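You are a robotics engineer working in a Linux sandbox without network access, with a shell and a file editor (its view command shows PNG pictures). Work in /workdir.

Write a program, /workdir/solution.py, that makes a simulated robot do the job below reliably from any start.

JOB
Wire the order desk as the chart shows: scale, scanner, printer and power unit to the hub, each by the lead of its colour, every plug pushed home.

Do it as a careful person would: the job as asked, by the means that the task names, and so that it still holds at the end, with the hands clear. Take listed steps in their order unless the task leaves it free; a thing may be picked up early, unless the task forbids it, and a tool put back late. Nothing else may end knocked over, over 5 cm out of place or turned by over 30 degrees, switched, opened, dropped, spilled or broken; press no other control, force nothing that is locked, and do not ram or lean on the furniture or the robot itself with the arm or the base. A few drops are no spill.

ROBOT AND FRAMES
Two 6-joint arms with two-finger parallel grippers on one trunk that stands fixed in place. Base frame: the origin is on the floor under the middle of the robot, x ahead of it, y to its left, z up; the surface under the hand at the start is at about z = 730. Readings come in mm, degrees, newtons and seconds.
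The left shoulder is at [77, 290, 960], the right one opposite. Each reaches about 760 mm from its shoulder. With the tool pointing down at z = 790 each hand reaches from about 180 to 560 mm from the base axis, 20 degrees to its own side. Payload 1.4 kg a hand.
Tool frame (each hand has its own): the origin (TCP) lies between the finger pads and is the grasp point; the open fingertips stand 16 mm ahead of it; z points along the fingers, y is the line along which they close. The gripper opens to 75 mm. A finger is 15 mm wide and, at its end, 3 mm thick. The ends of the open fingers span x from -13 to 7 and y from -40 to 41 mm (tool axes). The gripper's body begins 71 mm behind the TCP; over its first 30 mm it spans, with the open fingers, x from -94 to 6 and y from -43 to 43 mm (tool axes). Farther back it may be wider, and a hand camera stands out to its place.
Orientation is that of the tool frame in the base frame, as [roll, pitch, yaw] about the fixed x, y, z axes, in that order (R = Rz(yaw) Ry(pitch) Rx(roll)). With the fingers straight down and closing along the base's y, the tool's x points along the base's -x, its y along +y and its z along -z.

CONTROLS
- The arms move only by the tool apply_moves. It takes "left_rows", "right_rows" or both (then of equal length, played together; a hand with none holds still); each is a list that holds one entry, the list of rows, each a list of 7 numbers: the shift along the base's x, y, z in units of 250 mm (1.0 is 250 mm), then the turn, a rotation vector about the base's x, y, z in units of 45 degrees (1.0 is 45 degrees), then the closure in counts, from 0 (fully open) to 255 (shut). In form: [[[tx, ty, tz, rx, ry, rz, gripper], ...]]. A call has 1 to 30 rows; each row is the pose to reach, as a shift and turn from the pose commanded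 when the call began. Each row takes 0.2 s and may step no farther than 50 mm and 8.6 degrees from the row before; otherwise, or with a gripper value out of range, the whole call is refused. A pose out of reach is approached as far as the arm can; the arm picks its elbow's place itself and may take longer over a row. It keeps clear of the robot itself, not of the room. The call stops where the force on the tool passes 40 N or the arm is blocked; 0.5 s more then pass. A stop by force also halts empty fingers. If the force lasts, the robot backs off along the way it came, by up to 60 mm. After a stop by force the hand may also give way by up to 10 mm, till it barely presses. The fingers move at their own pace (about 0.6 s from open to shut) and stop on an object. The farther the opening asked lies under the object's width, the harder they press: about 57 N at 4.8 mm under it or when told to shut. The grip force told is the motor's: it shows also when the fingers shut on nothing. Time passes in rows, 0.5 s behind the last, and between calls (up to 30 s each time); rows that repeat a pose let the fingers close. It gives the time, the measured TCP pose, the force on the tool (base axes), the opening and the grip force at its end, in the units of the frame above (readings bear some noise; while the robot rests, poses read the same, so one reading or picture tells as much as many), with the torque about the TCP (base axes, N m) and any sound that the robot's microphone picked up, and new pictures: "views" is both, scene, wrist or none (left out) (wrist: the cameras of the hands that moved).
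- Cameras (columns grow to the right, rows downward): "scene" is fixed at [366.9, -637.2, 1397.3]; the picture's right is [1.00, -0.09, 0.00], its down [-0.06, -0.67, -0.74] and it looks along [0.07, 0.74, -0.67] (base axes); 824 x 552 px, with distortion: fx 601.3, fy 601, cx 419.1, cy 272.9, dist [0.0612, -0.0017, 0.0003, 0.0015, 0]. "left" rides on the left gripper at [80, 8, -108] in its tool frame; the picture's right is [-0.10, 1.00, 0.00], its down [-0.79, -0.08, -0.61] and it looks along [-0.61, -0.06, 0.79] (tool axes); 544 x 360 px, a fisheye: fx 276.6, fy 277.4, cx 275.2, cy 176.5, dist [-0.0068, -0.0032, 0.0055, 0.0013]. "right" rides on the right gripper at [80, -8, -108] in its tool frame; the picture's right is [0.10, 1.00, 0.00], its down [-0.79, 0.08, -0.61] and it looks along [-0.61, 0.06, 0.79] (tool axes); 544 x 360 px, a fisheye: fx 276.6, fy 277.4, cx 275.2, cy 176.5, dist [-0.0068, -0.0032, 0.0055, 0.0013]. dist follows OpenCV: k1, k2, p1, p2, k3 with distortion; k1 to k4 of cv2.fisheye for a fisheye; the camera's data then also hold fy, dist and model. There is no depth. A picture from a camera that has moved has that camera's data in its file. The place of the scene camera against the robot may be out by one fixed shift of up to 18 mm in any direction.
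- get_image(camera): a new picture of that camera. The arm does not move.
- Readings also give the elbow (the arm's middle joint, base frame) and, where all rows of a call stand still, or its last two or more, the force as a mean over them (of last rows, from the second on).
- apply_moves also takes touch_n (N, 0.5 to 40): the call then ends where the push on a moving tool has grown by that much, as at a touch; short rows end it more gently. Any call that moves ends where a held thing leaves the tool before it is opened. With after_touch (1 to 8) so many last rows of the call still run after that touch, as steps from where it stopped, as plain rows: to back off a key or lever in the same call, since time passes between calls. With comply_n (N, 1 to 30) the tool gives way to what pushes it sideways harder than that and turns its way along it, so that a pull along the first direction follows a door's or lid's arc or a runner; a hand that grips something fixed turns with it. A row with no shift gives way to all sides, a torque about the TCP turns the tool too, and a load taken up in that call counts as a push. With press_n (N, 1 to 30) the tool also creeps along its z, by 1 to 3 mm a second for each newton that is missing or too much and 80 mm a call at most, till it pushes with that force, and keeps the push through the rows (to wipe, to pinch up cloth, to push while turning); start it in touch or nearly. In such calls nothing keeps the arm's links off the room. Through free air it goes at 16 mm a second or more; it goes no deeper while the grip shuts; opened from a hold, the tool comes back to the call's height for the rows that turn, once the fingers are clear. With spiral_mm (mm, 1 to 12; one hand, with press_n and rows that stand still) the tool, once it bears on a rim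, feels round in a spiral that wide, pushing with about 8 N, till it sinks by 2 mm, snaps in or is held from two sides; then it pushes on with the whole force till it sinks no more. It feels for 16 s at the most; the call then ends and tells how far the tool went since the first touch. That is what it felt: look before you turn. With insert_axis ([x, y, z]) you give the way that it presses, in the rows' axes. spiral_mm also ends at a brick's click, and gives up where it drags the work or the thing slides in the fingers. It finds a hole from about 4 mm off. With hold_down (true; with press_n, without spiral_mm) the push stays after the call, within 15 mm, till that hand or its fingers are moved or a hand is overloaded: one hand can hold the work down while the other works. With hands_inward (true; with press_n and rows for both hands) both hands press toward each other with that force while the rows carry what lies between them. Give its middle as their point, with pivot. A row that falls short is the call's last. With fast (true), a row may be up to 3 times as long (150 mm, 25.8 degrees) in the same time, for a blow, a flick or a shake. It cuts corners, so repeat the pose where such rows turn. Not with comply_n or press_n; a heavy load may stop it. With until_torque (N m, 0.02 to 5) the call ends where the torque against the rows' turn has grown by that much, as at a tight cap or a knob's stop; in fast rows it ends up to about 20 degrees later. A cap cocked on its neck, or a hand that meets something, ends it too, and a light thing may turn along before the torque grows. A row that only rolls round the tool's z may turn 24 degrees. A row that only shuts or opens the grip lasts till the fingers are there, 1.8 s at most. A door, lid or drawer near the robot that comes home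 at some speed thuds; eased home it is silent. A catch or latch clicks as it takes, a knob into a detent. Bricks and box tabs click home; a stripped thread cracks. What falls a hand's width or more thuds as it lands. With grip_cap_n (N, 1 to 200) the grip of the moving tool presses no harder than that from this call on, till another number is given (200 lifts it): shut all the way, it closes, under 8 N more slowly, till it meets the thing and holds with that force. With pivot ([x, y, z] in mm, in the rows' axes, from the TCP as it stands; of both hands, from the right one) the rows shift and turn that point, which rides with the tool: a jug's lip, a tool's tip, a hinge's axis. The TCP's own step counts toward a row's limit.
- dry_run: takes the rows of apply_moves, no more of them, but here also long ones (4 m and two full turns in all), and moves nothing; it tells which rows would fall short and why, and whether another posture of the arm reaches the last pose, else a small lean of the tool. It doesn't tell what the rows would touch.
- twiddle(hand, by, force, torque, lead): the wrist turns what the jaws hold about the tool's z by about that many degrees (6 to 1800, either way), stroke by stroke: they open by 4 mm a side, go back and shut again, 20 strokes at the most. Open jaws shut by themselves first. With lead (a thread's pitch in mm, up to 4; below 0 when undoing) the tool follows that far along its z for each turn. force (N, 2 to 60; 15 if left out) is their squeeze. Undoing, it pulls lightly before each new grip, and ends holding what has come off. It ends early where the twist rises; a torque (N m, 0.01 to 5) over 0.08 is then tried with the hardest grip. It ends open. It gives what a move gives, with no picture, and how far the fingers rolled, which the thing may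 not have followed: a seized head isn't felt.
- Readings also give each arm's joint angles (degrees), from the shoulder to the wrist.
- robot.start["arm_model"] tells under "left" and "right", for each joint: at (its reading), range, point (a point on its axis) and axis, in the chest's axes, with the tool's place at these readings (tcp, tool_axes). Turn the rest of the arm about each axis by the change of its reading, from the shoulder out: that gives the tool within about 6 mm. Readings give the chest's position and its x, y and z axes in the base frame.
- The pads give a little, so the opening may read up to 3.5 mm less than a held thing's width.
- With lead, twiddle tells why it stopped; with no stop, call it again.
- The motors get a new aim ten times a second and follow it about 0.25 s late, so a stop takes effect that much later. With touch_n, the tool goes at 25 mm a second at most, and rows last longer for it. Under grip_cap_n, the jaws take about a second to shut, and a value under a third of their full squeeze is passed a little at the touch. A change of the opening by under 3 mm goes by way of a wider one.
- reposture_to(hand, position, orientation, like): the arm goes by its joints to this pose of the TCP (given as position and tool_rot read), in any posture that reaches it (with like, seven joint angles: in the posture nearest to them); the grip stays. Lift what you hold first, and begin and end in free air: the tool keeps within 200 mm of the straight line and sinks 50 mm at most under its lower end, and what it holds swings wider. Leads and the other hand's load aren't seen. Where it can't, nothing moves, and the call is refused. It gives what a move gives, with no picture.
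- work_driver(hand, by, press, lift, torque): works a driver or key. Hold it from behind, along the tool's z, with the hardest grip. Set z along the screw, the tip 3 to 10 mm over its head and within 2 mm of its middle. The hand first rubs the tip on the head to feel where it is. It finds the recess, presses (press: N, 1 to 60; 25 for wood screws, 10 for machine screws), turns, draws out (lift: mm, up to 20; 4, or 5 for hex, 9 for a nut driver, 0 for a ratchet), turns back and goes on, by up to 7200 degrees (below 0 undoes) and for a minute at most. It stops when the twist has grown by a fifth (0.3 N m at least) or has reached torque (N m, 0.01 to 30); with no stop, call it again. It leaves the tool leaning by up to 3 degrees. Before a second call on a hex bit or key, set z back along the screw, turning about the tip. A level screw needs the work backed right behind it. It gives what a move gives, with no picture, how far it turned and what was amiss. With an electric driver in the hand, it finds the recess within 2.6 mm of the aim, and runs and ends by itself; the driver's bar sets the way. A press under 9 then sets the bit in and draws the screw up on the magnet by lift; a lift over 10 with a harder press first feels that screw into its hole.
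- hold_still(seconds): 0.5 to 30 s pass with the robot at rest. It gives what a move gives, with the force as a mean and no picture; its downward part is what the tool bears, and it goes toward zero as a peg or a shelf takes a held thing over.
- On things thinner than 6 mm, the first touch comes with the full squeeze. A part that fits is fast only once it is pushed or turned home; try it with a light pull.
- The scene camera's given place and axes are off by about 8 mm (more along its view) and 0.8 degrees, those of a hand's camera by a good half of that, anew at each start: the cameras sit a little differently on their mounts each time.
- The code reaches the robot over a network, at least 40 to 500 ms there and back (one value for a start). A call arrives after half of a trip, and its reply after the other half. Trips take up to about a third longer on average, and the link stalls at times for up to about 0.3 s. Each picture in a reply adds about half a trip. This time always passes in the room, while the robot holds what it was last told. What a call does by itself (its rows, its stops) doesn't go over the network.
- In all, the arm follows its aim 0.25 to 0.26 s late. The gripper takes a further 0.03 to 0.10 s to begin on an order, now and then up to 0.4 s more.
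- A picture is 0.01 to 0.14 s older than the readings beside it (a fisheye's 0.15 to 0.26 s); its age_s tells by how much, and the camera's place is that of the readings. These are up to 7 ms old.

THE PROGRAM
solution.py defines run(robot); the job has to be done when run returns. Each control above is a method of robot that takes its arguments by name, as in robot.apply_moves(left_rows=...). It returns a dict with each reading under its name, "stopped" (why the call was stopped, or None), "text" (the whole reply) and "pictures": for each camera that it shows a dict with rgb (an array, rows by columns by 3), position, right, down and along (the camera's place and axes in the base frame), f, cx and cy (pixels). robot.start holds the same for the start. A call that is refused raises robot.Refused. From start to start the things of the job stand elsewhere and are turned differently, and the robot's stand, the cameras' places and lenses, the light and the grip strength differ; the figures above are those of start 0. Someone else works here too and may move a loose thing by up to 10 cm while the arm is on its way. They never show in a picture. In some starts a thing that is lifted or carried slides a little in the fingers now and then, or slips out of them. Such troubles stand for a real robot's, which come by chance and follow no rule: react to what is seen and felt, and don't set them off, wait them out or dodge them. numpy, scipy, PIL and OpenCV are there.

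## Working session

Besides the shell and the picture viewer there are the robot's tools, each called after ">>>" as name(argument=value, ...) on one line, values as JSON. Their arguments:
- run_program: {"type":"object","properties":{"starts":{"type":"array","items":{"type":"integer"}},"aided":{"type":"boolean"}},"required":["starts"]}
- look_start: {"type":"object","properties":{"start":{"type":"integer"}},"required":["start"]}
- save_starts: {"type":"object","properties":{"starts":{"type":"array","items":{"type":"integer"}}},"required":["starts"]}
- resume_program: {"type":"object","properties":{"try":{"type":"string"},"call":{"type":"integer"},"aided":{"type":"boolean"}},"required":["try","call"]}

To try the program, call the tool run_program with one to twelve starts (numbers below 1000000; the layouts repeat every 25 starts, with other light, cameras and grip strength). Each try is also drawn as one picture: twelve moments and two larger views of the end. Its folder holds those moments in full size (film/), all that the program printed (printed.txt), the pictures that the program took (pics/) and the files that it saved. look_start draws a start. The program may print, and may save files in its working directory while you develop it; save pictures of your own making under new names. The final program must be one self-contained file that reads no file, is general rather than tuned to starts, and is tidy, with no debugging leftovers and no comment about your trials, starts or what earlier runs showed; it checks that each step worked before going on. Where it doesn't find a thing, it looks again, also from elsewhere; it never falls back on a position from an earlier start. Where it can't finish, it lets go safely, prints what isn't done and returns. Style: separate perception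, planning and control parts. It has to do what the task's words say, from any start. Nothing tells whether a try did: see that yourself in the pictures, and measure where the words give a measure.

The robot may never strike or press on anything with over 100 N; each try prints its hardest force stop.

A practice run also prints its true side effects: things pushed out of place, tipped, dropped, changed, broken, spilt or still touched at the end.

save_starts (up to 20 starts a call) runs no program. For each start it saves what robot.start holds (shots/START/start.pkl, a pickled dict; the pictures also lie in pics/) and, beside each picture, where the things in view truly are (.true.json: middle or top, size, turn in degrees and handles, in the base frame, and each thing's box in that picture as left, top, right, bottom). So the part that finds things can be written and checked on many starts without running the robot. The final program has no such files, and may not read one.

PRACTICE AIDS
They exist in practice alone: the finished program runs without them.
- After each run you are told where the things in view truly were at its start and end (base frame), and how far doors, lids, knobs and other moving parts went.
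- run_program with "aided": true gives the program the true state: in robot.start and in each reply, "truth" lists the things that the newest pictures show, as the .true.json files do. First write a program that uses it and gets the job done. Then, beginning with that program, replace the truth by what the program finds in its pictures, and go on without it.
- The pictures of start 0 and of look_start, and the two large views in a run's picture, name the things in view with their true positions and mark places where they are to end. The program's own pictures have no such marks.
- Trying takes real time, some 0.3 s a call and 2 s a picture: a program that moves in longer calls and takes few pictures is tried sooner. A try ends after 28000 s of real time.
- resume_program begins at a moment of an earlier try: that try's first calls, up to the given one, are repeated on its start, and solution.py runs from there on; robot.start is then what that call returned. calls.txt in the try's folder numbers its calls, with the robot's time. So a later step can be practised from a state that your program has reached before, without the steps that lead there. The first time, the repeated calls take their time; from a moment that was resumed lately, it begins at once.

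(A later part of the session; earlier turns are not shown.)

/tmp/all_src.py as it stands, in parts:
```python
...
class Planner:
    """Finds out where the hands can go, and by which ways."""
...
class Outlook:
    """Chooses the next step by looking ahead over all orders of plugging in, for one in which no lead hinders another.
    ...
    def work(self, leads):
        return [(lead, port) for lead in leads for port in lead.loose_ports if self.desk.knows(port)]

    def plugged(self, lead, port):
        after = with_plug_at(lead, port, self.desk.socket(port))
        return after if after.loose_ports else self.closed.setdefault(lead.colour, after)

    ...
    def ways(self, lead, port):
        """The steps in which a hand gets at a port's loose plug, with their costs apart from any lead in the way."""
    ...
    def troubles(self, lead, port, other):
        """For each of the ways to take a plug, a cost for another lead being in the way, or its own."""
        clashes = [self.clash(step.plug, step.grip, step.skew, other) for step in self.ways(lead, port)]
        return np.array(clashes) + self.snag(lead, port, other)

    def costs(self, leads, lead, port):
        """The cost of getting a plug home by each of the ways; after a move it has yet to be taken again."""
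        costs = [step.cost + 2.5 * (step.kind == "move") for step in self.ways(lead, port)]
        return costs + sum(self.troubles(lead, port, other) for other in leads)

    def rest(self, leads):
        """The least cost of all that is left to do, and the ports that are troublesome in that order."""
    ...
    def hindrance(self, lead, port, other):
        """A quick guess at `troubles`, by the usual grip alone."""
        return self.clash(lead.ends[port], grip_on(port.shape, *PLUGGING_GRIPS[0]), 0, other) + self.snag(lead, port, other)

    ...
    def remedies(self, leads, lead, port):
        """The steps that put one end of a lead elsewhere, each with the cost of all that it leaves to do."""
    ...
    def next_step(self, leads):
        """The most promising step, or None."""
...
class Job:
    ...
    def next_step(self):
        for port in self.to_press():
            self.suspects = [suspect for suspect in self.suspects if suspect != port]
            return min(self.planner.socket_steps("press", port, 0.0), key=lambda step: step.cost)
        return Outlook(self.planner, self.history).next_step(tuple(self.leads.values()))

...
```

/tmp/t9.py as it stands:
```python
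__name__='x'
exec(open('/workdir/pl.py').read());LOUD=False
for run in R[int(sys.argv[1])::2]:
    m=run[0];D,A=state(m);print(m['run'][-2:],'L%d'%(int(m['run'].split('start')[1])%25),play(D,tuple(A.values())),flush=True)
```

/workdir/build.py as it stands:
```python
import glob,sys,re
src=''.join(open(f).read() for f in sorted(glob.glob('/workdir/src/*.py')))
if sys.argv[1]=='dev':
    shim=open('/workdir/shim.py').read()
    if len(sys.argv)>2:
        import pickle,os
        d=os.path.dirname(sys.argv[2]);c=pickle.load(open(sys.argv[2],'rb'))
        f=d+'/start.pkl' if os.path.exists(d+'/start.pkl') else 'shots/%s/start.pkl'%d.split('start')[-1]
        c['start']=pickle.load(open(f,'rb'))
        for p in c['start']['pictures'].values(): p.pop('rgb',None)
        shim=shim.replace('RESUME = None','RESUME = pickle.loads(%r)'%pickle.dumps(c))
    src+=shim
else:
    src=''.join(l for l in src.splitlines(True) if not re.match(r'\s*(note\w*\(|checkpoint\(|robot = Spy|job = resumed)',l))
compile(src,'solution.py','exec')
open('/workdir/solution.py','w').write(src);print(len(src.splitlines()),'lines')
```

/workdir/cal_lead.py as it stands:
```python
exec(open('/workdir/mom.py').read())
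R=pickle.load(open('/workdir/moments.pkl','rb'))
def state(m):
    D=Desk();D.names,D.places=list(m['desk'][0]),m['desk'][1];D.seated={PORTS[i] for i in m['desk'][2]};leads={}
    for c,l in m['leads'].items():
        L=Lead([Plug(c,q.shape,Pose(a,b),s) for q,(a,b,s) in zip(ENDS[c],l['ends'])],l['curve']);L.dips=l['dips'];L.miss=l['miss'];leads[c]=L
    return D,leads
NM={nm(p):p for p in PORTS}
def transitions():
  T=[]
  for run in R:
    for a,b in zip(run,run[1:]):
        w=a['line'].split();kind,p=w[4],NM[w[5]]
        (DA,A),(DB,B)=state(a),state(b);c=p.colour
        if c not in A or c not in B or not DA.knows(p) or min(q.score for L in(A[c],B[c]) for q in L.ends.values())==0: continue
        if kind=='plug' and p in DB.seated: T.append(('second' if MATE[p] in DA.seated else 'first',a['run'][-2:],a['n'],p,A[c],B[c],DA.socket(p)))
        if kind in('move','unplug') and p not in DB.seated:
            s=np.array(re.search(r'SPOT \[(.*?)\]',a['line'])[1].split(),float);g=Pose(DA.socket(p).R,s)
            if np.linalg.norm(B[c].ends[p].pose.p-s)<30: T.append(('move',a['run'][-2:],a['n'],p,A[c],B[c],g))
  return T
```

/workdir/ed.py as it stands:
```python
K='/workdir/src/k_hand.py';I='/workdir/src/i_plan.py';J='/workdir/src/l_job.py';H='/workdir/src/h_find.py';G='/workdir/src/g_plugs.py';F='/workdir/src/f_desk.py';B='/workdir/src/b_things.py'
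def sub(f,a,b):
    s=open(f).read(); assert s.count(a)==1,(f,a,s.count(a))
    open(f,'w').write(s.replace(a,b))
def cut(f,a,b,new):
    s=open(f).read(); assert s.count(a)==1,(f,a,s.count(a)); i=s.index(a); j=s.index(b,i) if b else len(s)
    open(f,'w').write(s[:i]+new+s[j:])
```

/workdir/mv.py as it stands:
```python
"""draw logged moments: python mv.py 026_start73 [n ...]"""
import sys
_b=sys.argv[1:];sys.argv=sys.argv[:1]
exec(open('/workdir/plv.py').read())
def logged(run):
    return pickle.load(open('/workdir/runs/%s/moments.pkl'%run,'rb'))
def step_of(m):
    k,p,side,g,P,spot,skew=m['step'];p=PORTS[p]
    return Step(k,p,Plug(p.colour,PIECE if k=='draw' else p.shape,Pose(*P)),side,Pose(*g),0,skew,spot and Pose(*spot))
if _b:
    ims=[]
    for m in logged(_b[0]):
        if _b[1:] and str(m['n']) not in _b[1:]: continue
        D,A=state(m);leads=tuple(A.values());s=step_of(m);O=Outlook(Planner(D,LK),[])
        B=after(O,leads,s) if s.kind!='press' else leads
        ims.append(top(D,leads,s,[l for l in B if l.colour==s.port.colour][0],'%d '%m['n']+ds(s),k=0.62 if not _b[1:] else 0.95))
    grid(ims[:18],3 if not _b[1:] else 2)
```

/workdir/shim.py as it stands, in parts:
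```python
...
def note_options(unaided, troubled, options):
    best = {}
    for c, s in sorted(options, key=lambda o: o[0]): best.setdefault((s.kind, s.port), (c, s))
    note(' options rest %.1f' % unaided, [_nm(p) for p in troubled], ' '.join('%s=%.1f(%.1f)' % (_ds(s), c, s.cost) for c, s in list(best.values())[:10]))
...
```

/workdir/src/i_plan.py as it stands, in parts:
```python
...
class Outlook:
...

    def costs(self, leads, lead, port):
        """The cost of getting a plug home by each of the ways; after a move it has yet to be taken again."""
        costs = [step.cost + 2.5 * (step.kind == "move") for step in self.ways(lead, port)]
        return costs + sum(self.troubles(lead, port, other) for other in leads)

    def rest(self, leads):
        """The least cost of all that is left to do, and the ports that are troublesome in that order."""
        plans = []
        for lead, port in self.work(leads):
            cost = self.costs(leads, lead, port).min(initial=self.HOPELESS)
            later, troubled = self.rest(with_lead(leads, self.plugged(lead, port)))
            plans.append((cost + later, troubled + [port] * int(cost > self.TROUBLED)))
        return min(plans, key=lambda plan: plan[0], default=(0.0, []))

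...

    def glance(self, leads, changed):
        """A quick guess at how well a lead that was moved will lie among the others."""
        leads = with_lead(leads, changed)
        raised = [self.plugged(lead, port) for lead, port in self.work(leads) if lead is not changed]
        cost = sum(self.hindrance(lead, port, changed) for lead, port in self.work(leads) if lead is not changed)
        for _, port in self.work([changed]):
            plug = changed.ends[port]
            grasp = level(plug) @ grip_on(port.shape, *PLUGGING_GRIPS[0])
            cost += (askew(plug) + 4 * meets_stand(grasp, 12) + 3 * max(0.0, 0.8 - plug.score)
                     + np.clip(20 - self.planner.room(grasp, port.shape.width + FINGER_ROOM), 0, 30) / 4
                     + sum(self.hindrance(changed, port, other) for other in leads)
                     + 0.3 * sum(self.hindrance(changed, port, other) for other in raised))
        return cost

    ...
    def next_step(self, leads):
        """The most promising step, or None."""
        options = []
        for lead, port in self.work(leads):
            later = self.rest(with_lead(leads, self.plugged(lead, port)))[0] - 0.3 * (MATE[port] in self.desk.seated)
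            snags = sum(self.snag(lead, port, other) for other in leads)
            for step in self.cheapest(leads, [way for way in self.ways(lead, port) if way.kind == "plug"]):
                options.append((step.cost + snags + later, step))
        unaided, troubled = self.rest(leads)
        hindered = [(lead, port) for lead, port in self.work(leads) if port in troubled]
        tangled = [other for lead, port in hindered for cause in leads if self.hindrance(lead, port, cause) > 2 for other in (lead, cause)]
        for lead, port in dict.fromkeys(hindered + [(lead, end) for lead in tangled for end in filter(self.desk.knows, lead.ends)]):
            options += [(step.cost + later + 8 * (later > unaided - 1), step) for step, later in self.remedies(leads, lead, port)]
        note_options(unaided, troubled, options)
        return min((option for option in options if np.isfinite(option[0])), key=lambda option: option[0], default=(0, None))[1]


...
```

```bash
cd /workdir && cat > /tmp/e2.py <<'EOF'
from ed import *
sub(I, """        costs = [step.cost + 2.5 * (step.kind == "move") for step in self.ways(lead, port)]
        return costs + sum(self.troubles(lead, port, other) for other in leads)
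""", """        costs = [step.cost + 2.5 * (step.kind == "move") for step in self.ways(lead, port)]
        if costs:
            cost = min(costs + sum(self.troubles(lead, port, other) for other in leads))
        else:
            cost = self.HOPELESS + sum(self.hindrance(lead, port, other) for other in leads)
        return min(cost, self.HOPELESS + (cost - self.HOPELESS) / 3)
""")
sub(I, '''    def costs(self, leads, lead, port):
        """The cost of getting a plug home by each of the ways; after a move it has yet to be taken again."""''',
 '''    def cost(self, leads, lead, port):
        """The cost of getting a plug home by the best way; after a move it has yet to be taken again."""''')
sub(I, "cost = self.costs(leads, lead, port).min(initial=self.HOPELESS)", "cost = self.cost(leads, lead, port)")
EOF
PYTHONPATH=/workdir python /tmp/e2.py && python build.py dev && cat pl.py && cat /tmp/t10.py
```

```text
2675 lines
"""plan offline on recorded moments: python pl.py 48/12 45/99 ..."""
exec(open('/workdir/cal_lead.py').read())
import sys,time
st=pickle.load(open('/workdir/shots/0/start.pkl','rb'));LK={s:Linkage(st,s) for s in('left','right')}
def tl(g): return 90 + pitch_of(g.R[:, 2]) if g.R[0, 2] > 0 else -90 - pitch_of(g.R[:, 2])
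def ds(s): return '%s:%s:%s%.0f%s%s'%(s.kind,nm(s.port),s.side[0],tl(s.grip),' @%s'%s.plug.middle[:2].round(0) if s.kind=='draw' else '',' ->%s'%s.spot.p[:2].round(0) if s.spot is not None else '')
LOUD=True
def note_options(unaided,troubled,options):
    global LAST
    best={}
    for c,s in sorted(options,key=lambda o:o[0]): best.setdefault((s.kind,s.port),(c,s))
    LAST=(unaided,troubled,list(best.values()))
    if LOUD: print('  rest %.1f'%unaided,[nm(p) for p in troubled],' | '.join('%s=%.1f(%.1f)'%(ds(s),c,s.cost) for c,s in list(best.values())[:7]))
def after(O,leads,s):
    L=[l for l in leads if l.colour==s.port.colour][0]
    if s.kind=='plug': O.desk.seated.add(s.port);A=with_plug_at(L,s.port,O.desk.socket(s.port))
    elif s.kind=='draw': A=with_piece_at(L,1+int(np.argmin(np.linalg.norm(((lambda c:(c[1:]+c[:-1])/2)(L.curve[::len(L.curve)//12])-s.plug.middle)[:,:2],axis=1))),s.plug,s.spot)
    else: O.desk.seated.discard(s.port);A=with_plug_at(L,s.port,s.spot)
    for p in A.ends.values(): p.doubt=0
    return with_lead(leads,A)
def play(D,leads,most=16):
    P=Planner(D,LK);hist=[];out=[];T=0
    for k in range(most):
        O=Outlook(P,hist)
        if not O.work(leads): break
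        t=time.time();s=O.next_step(leads);T=max(T,time.time()-t)
        if s is None: out.append('STUCK');break
        out.append(('' if s.kind=='plug' else s.kind.upper()+':')+nm(s.port)+('(%.0f)'%s.cost if s.cost>3.5 else ''));hist.append(s);leads=after(O,leads,s)
    return ' '.join(out)+'  [%.1fs]'%T
def moment(a):
    r,n=a.split('/');return [m for run in R for m in run if m['run'].endswith('start'+r) and m['n']==int(n)][-1]
if __name__=='__main__':
    for a in sys.argv[1:]:
        m=moment(a);D,A=state(m);print(a,m['line'][:90])
        t=time.time();Outlook(Planner(D,LK),[]).next_step(tuple(A.values()));print('  %.1f s'%(time.time()-t))
        LOUD=False;print('  PLAY',play(D,tuple(A.values())));LOUD=True
import sys
_c=sys.argv[1:];sys.argv=sys.argv[:1]
exec(open('/workdir/mv.py').read())
ims=[]
for a in _c:
    r,n=a.split('/');m=[m for m in logged(r) if m['n']==int(n)][0];D,A=state(m);leads=tuple(A.values());hist=[];P=Planner(D,LK)
    print(a,[(L.colour[0],c[0],int(run),round(ch,2)) for L in leads for c,run,ch in L.dips]);LOUD=True
    for k in range(12):
        O=Outlook(P,hist)
        if not O.work(leads): break
        t=time.time();s=O.next_step(leads);B=after(O,leads,s);print('   ',ds(s),'%.1f'%s.cost,'%.1fs'%(time.time()-t));LOUD=False
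        if k<6: ims.append(top(D,leads,s,[l for l in B if l.colour==s.port.colour][0],'%s '%a[-6:]+ds(s),k=0.62))
        hist.append(s);leads=B
grid(ims[:18],3)
```

```bash
cd /workdir && python /tmp/t10.py 029_start89/133 029_start89/187 029_start89/237 | cut -c1-330
```

```text
029_start89/133 []
  rest 19.8 ['w/hub'] plug:b/hub:r42=19.8(0.1) | plug:y/hub:r42=19.9(0.0) | plug:w/pow:r42=20.1(0.1) | plug:b/pri:r42=20.2(1.1) | plug:w/hub:r42=22.0(0.1) | move:w/hub:l35 ->[410. -81.]=22.0(4.1) | draw:w/hub:l5 @[316. -72.] ->[294. -38.]=32.7(5.5)
    plug:b/hub:r42 0.1 6.2s
    unplug:b/hub:r42 ->[370. -15.] 8.0 16.0s
    plug:w/pow:r42 0.1 1.2s
    plug:w/hub:r42 0.8 0.9s
    plug:b/hub:r42 0.9 0.8s
    plug:b/pri:r42 1.2 0.5s
    plug:y/hub:r42 0.0 0.4s
    plug:y/sca:l42 1.1 0.1s
029_start89/187 []
  rest 18.7 ['w/hub'] plug:b/hub:r42=18.7(0.1) | plug:b/pri:r42=19.1(1.1) | plug:w/pow:r42=19.3(0.1) | draw:w/pow:r5 @[ 343. -145.] ->[ 307. -140.]=20.9(5.5) | plug:w/hub:r50=21.6(1.3) | move:w/hub:l35 ->[410. -81.]=24.8(8.1) | draw:w/hub:l5 @[338. -66.] ->[303. -64.]=31.8(5.5)
    plug:b/hub:r42 0.1 12.0s
    unplug:b/hub:r42 ->[369. -35.] 8.7 15.0s
    plug:w/pow:r42 0.1 0.8s
    plug:w/hub:r42 1.3 0.5s
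    plug:b/hub:r42 0.9 0.4s
    plug:b/pri:r42 1.2 0.1s
029_start89/237 [('w', 'b', 190, 1.0), ('b', 'w', 245, 0.0)]
  rest 19.3 ['w/hub'] unplug:w/pow:r42 ->[ 389. -213.]=17.0(8.5) | unplug:b/hub:r42 ->[369. -55.]=17.6(8.5) | draw:w/hub:r5 @[357. -92.] ->[ 365. -175.]=18.5(16.1) | plug:b/pri:r42=19.0(1.3) | move:b/pri:r35 ->[ 423. -341.]=23.6(5.4) | unplug:y/hub:r42 ->[369. -29.]=25.8(7.5) | unplug:y/sca:l42 ->[434. 220.]=26.0(7.8)
    unplug:w/pow:r42 ->[ 389. -213.] 8.5 9.3s
    plug:w/hub:r42 5.1 13.3s
    plug:w/pow:r42 0.6 0.2s
    plug:b/pri:r42 1.3 0.1s
```

```bash
cd /workdir && cat > /tmp/e3.py <<'EOF'
from ed import *
sub(I, """        tangled = [other for lead, port in hindered for cause in leads if self.hindrance(lead, port, cause) > 2 for other in (lead, cause)]
""", """        tangled = [other for lead, port in hindered for cause in leads if self.may_hinder(lead, port, cause) for other in (lead, cause)]
""")
sub(I, """    def glance(self, leads, changed):
""", """    def may_hinder(self, lead, port, other):
        \"\"\"Whether a lead is in the way of a plug, as it lies or once one of its own plugs is in.\"\"\"
        later = [self.plugged(other, end) for _, end in self.work([other]) if other is not lead]
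        return any(self.hindrance(lead, port, state) > 2 for state in [other] + later)

    def glance(self, leads, changed):
""")
EOF
PYTHONPATH=/workdir python /tmp/e3.py && python build.py dev && python /tmp/t10.py 029_start89/13 029_start89/133 029_start89/187 029_start92/18 029_start92/176 | cut -c1-330
```

```text
2680 lines
029_start89/13 []
  rest 20.7 ['w/hub'] move:b/hub:r35 ->[ 427. -242.]=9.6(4.7) | draw:b/hub:r5 @[ 362. -179.] ->[ 370. -229.]=10.4(5.5) | draw:b/pri:r5 @[ 270. -227.] ->[ 242. -249.]=13.8(5.7) | move:b/pri:r20 ->[ 364. -449.]=16.7(5.0) | plug:b/hub:r42=20.7(0.1) | plug:r/sca:l50=20.7(0.0) | plug:r/hub:l46=20.8(0.0)
    move:b/hub:r35 ->[ 427. -242.] 4.7 23.6s
    plug:w/pow:r42 0.1 1.4s
    plug:w/hub:r42 0.8 1.1s
    plug:r/sca:l50 0.0 1.0s
    plug:r/hub:l46 0.4 0.8s
    plug:y/hub:r42 0.1 0.7s
    plug:y/sca:l42 1.5 0.4s
    plug:b/hub:r42 0.4 0.3s
    plug:b/pri:r42 1.3 0.1s
029_start89/133 []
  rest 19.8 ['w/hub'] move:b/hub:r35 ->[ 427. -242.]=8.7(4.7) | draw:b/hub:r5 @[ 362. -179.] ->[ 371. -229.]=9.6(5.5) | draw:b/pri:r5 @[ 272. -228.] ->[ 244. -251.]=13.0(5.7) | move:b/pri:r20 ->[ 388. -433.]=15.5(4.9) | plug:b/hub:r42=19.8(0.1) | plug:y/hub:r42=19.9(0.0) | plug:w/pow:r42=20.1(0.1)
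    move:b/hub:r35 ->[ 427. -242.] 4.7 20.1s
    plug:w/pow:r42 0.1 1.1s
    plug:w/hub:r42 0.8 0.7s
    plug:y/hub:r42 0.0 0.7s
    plug:y/sca:l42 1.1 0.4s
    plug:b/hub:r42 0.4 0.3s
    plug:b/pri:r42 1.3 0.1s
029_start89/187 []
  rest 18.7 ['w/hub'] move:b/hub:r35 ->[ 428. -242.]=7.7(4.7) | draw:b/hub:r5 @[ 362. -179.] ->[ 371. -229.]=8.5(5.5) | draw:b/pri:r5 @[ 270. -226.] ->[ 242. -249.]=12.1(5.7) | move:b/pri:r20 ->[ 385. -453.]=15.1(5.0) | plug:b/hub:r42=18.7(0.1) | plug:b/pri:r42=19.1(1.1) | plug:w/pow:r42=19.3(0.1)
    move:b/hub:r35 ->[ 428. -242.] 4.7 19.9s
    plug:w/pow:r42 0.1 0.7s
    plug:w/hub:r42 0.8 0.4s
    plug:b/hub:r42 0.4 0.3s
    plug:b/pri:r42 1.3 0.1s
029_start92/18 [('r', 'y', 162, 1.0), ('w', 'b', 190, 1.0), ('y', 'r', 321, 0.0), ('b', 'w', 58, 0.0)]
  rest 18.4 ['b/pri', 'r/hub'] move:y/hub:l35 ->[368.  93.]=15.6(4.8) | move:b/pri:r20 ->[ 413. -147.]=16.3(4.1) | draw:y/hub:l5 @[285. 168.] ->[222.  95.]=16.6(6.0) | draw:y/sca:l5 @[282. 199.] ->[250. 220.]=16.9(5.5) | move:r/hub:l35 ->[449. 200.]=17.9(5.4) | plug:w/pow:r42=18.4(0.0) | plug:y/sca:l42=18.5(0.3)
    move:y/hub:l35 ->[368.  93.] 4.8 26.5s
    move:b/pri:r20 ->[ 413. -147.] 4.1 6.2s
    plug:w/pow:r42 0.0 1.4s
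    plug:b/pri:r42 0.1 1.1s
    plug:w/hub:r42 0.3 0.8s
    plug:b/hub:l42 0.2 0.7s
    plug:r/sca:l50 0.0 0.6s
    plug:r/hub:l46 0.1 0.5s
    plug:y/hub:l42 0.7 0.4s
    plug:y/sca:l42 0.3 0.1s
029_start92/176 [('r', 'y', 213, 1.0), ('w', 'b', 167, 1.0), ('y', 'r', 390, 0.0), ('b', 'w', 46, 0.0)]
  rest 5.9 ['y/hub'] plug:y/sca:l42=5.9(0.3) | plug:b/hub:l42=5.9(1.5) | plug:y/hub:l42=6.4(4.6) | plug:b/pri:r42=6.7(0.4) | draw:y/hub:l5 @[320. 139.] ->[330. 184.]=8.0(5.8) | move:y/sca:l35 ->[450. 247.]=8.9(4.0) | draw:y/sca:l5 @[333. 307.] ->[343. 399.]=9.0(6.0)
    plug:y/sca:l42 0.3 10.8s
    plug:y/hub:l42 4.7 6.7s
    plug:b/hub:l42 1.5 0.4s
    plug:b/pri:r42 0.0 0.1s
```

```bash
cd /workdir && (python /tmp/t9.py 0 > /tmp/t9_new0.txt &  python /tmp/t9.py 1 > /tmp/t9_new1.txt; wait); cat /tmp/t9_old0.txt /tmp/t9_old1.txt | sed 's/ *\[.*//' > /tmp/o.txt; cat /tmp/t9_new0.txt /tmp/t9_new1.txt | sed 's/ *\[.*//' > /tmp/n.txt; diff /tmp/o.txt /tmp/n.txt; cat /tmp/t9_new1.txt
```

```text
3,4c3,4
< 31 L6 MOVE:b/hub(5) w/hub w/pow r/hub b/hub b/pri y/hub y/sca r/sca
< 33 L8 MOVE:y/hub(5) MOVE:b/hub(5) r/hub r/sca w/hub w/pow y/hub y/sca b/hub b/pri
---
> 31 L6 MOVE:w/pow(4) w/hub r/hub y/hub y/sca r/sca b/hub b/pri w/pow
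> 33 L8 MOVE:r/sca(4) MOVE:b/hub(5) r/hub w/hub w/pow y/hub y/sca r/sca b/hub b/pri
7,8c7,8
< 42 L17 MOVE:y/hub(5) MOVE:b/hub(5) w/pow w/hub r/sca r/hub y/hub y/sca b/hub b/pri
< 25 L0 MOVE:b/hub(5) w/pow w/hub r/hub r/sca y/hub y/sca b/hub b/pri
---
> 42 L17 MOVE:y/hub(5) MOVE:b/pri(4) w/pow b/pri w/hub b/hub r/sca r/hub y/hub y/sca
> 25 L0 MOVE:w/pow(4) w/hub r/hub r/sca y/hub y/sca b/hub b/pri w/pow
10c10
< 41 L16 MOVE:y/hub(5) w/hub r/hub r/sca y/hub y/sca b/pri b/hub w/pow
---
> 41 L16 MOVE:r/sca(4) w/hub r/hub y/hub y/sca r/sca b/pri b/hub w/pow
12c12
< 46 L21 MOVE:r/hub(4) w/hub w/pow y/sca y/hub r/hub r/sca b/pri b/hub
---
> 46 L21 MOVE:y/hub(5) w/hub w/pow r/hub r/sca y/sca y/hub b/pri b/hub
19c19
< 40 L15 MOVE:w/hub(4) b/hub b/pri w/hub w/pow r/hub r/sca y/sca y/hub
---
> 40 L15 MOVE:w/pow(4) w/hub r/hub r/sca y/sca y/hub b/hub b/pri w/pow
22c22
< 39 L14 r/sca r/hub b/hub UNPLUG:b/hub(8) w/pow w/hub b/hub b/pri y/hub y/sca
---
> 39 L14 MOVE:b/hub(5) w/pow w/hub r/sca r/hub y/hub y/sca b/hub b/pri
27 L2 r/sca r/hub w/hub y/sca y/hub b/pri b/hub w/pow  [1.9s]
30 L5 r/sca r/hub w/pow w/hub y/hub y/sca b/hub b/pri  [1.6s]
32 L7 MOVE:y/sca(5) r/sca w/pow w/hub y/sca y/hub r/hub b/pri b/hub  [6.9s]
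34 L9 r/hub w/pow w/hub y/hub r/sca y/sca b/pri b/hub  [1.6s]
37 L12 r/sca r/hub b/hub w/hub w/pow b/pri y/hub(4) y/sca  [1.5s]
40 L15 MOVE:w/pow(4) w/hub r/hub r/sca y/sca y/hub b/hub b/pri w/pow  [25.5s]
53 L3 r/hub r/sca w/pow w/hub y/hub y/sca b/hub b/pri  [1.5s]
29 L4 r/hub r/sca w/hub w/pow b/hub b/pri y/hub y/sca  [1.6s]
39 L14 MOVE:b/hub(5) w/pow w/hub r/sca r/hub y/hub y/sca b/hub b/pri  [24.9s]
43 L18 w/hub w/pow r/hub r/sca y/sca y/hub b/hub  [1.1s]
45 L20 MOVE:w/pow(6) r/hub r/sca y/hub y/sca b/pri b/hub w/hub(4) w/pow  [26.1s]
47 L22 r/hub w/hub y/sca y/hub r/sca b/hub b/pri w/pow  [1.7s]
49 L24 w/pow w/hub r/hub y/sca y/hub r/sca b/hub b/pri  [1.6s]
```

```bash
cd /workdir && cat > /tmp/t11.py <<'EOF'
__name__='x'
exec(open('/workdir/pl.py').read())
for run in R:
    m=run[0]
    if m['run'].split('start')[1] in sys.argv[1:]:
        D,A=state(m);print(m['run'][-2:]);Outlook(Planner(D,LK),[]).next_step(tuple(A.values()))
EOF
(python /tmp/t11.py 25 31 33 40 > /tmp/a.txt & python /tmp/t11.py 42 41 46 > /tmp/b.txt; wait); cat /tmp/a.txt /tmp/b.txt | cut -c1-330
```

```text
31
  rest 13.5 ['b/hub'] move:w/pow:r20 ->[ 407. -182.]=11.1(4.2) | move:b/hub:r20 ->[ 425. -311.]=11.4(5.0) | move:w/hub:l35 ->[ 407. -170.]=11.6(3.9) | draw:b/hub:r5 @[ 321. -227.] ->[ 330. -322.]=12.7(6.0) | draw:w/pow:l5 @[ 222. -152.] ->[ 264. -161.]=12.9(5.6) | plug:r/hub:l46=13.5(0.0) | plug:w/hub:r42=13.5(0.4)
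33
  rest 16.0 ['b/hub', 'y/hub'] move:r/sca:l35 ->[408. 141.]=13.3(4.2) | move:y/hub:l35 ->[428. 254.]=13.8(4.6) | move:r/hub:l35 ->[448. 118.]=14.5(4.4) | draw:y/hub:l5 @[353. 203.] ->[362. 251.]=14.7(5.5) | move:b/hub:r20 ->[ 406. -149.]=15.1(5.1) | plug:r/sca:l50=16.0(0.3) | plug:w/hub:r42=16.0(0.0)
40
  rest 9.9 ['w/hub'] move:w/pow:l35 ->[ 480. -104.]=8.2(4.1) | move:b/hub:l35 ->[ 419. -176.]=8.6(5.0) | move:w/hub:l35 ->[481. -72.]=8.9(4.0) | draw:b/hub:r5 @[ 374. -122.] ->[ 384. -212.]=9.5(6.0) | draw:b/pri:r5 @[ 308. -173.] ->[ 249. -227.]=9.6(6.0) | plug:r/hub:l46=9.9(0.3) | plug:b/pri:r42=9.9(0.8)
25
  rest 8.1 ['b/hub'] move:w/pow:l35 ->[481. -50.]=6.9(4.1) | move:b/hub:l35 ->[ 461. -148.]=7.2(4.6) | plug:w/pow:r42=8.1(0.0) | draw:b/hub:r5 @[398. -96.] ->[ 407. -144.]=8.1(5.5) | plug:r/hub:l46=8.2(0.2) | draw:w/pow:l5 @[401.  -5.] ->[380. -37.]=8.5(5.5) | plug:r/sca:l50=8.8(0.2)
42
  rest 20.2 ['b/hub', 'r/hub'] move:y/hub:l35 ->[368.  93.]=16.4(4.7) | move:b/pri:r20 ->[ 414. -146.]=17.3(4.4) | draw:y/sca:l5 @[281. 199.] ->[249. 221.]=18.6(5.5) | draw:y/hub:l5 @[281. 199.] ->[249. 221.]=18.6(5.5) | move:b/hub:l35 ->[388. -68.]=19.2(4.6) | move:r/hub:l35 ->[448. 197.]=19.5(5.3) | draw:b/pri:r5 @[ 197. -155.
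41
  rest 9.9 ['y/hub'] move:r/sca:l35 ->[412.  90.]=9.3(3.9) | move:y/hub:l35 ->[434. 203.]=9.8(4.7) | plug:w/hub:r42=9.9(0.0) | plug:b/pri:r42=9.9(1.4) | plug:r/sca:l50=9.9(0.1) | plug:w/pow:r42=10.1(0.0) | move:r/hub:l35 ->[431.  78.]=10.3(4.0)
46
  rest 15.5 ['r/hub'] move:y/hub:l35 ->[460. 252.]=6.2(4.7) | move:r/sca:l35 ->[460. 130.]=6.4(4.0) | move:r/hub:l35 ->[479. 120.]=6.8(4.0) | draw:r/sca:l5 @[345. 121.] ->[324.  89.]=7.4(5.5) | draw:y/hub:l5 @[403. 176.] ->[349. 243.]=7.5(6.0) | draw:y/sca:l5 @[315. 294.] ->[253. 367.]=8.1(6.0) | draw:r/hub:l5 @[280.  62.] ->[25
```

```bash
cd /workdir && cat > /tmp/e4.py <<'EOF'
from ed import *
sub(I, """            options += [(step.cost + later + 8 * (later > unaided - 1), step) for step, later in self.remedies(leads, lead, port)]
""", """            options += [(step.cost + later + 8 * (later > plain - 1) + 0.7 * (port not in troubled), step)
                        for step, later in self.remedies(leads, lead, port)]
""")
sub(I, "        unaided, troubled = self.rest(leads)\n", "        plain, troubled = self.rest(leads)\n")
sub(I, "note_options(unaided, troubled, options)", "note_options(plain, troubled, options)")
EOF
PYTHONPATH=/workdir python /tmp/e4.py && python build.py dev
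```

```text
2681 lines
```

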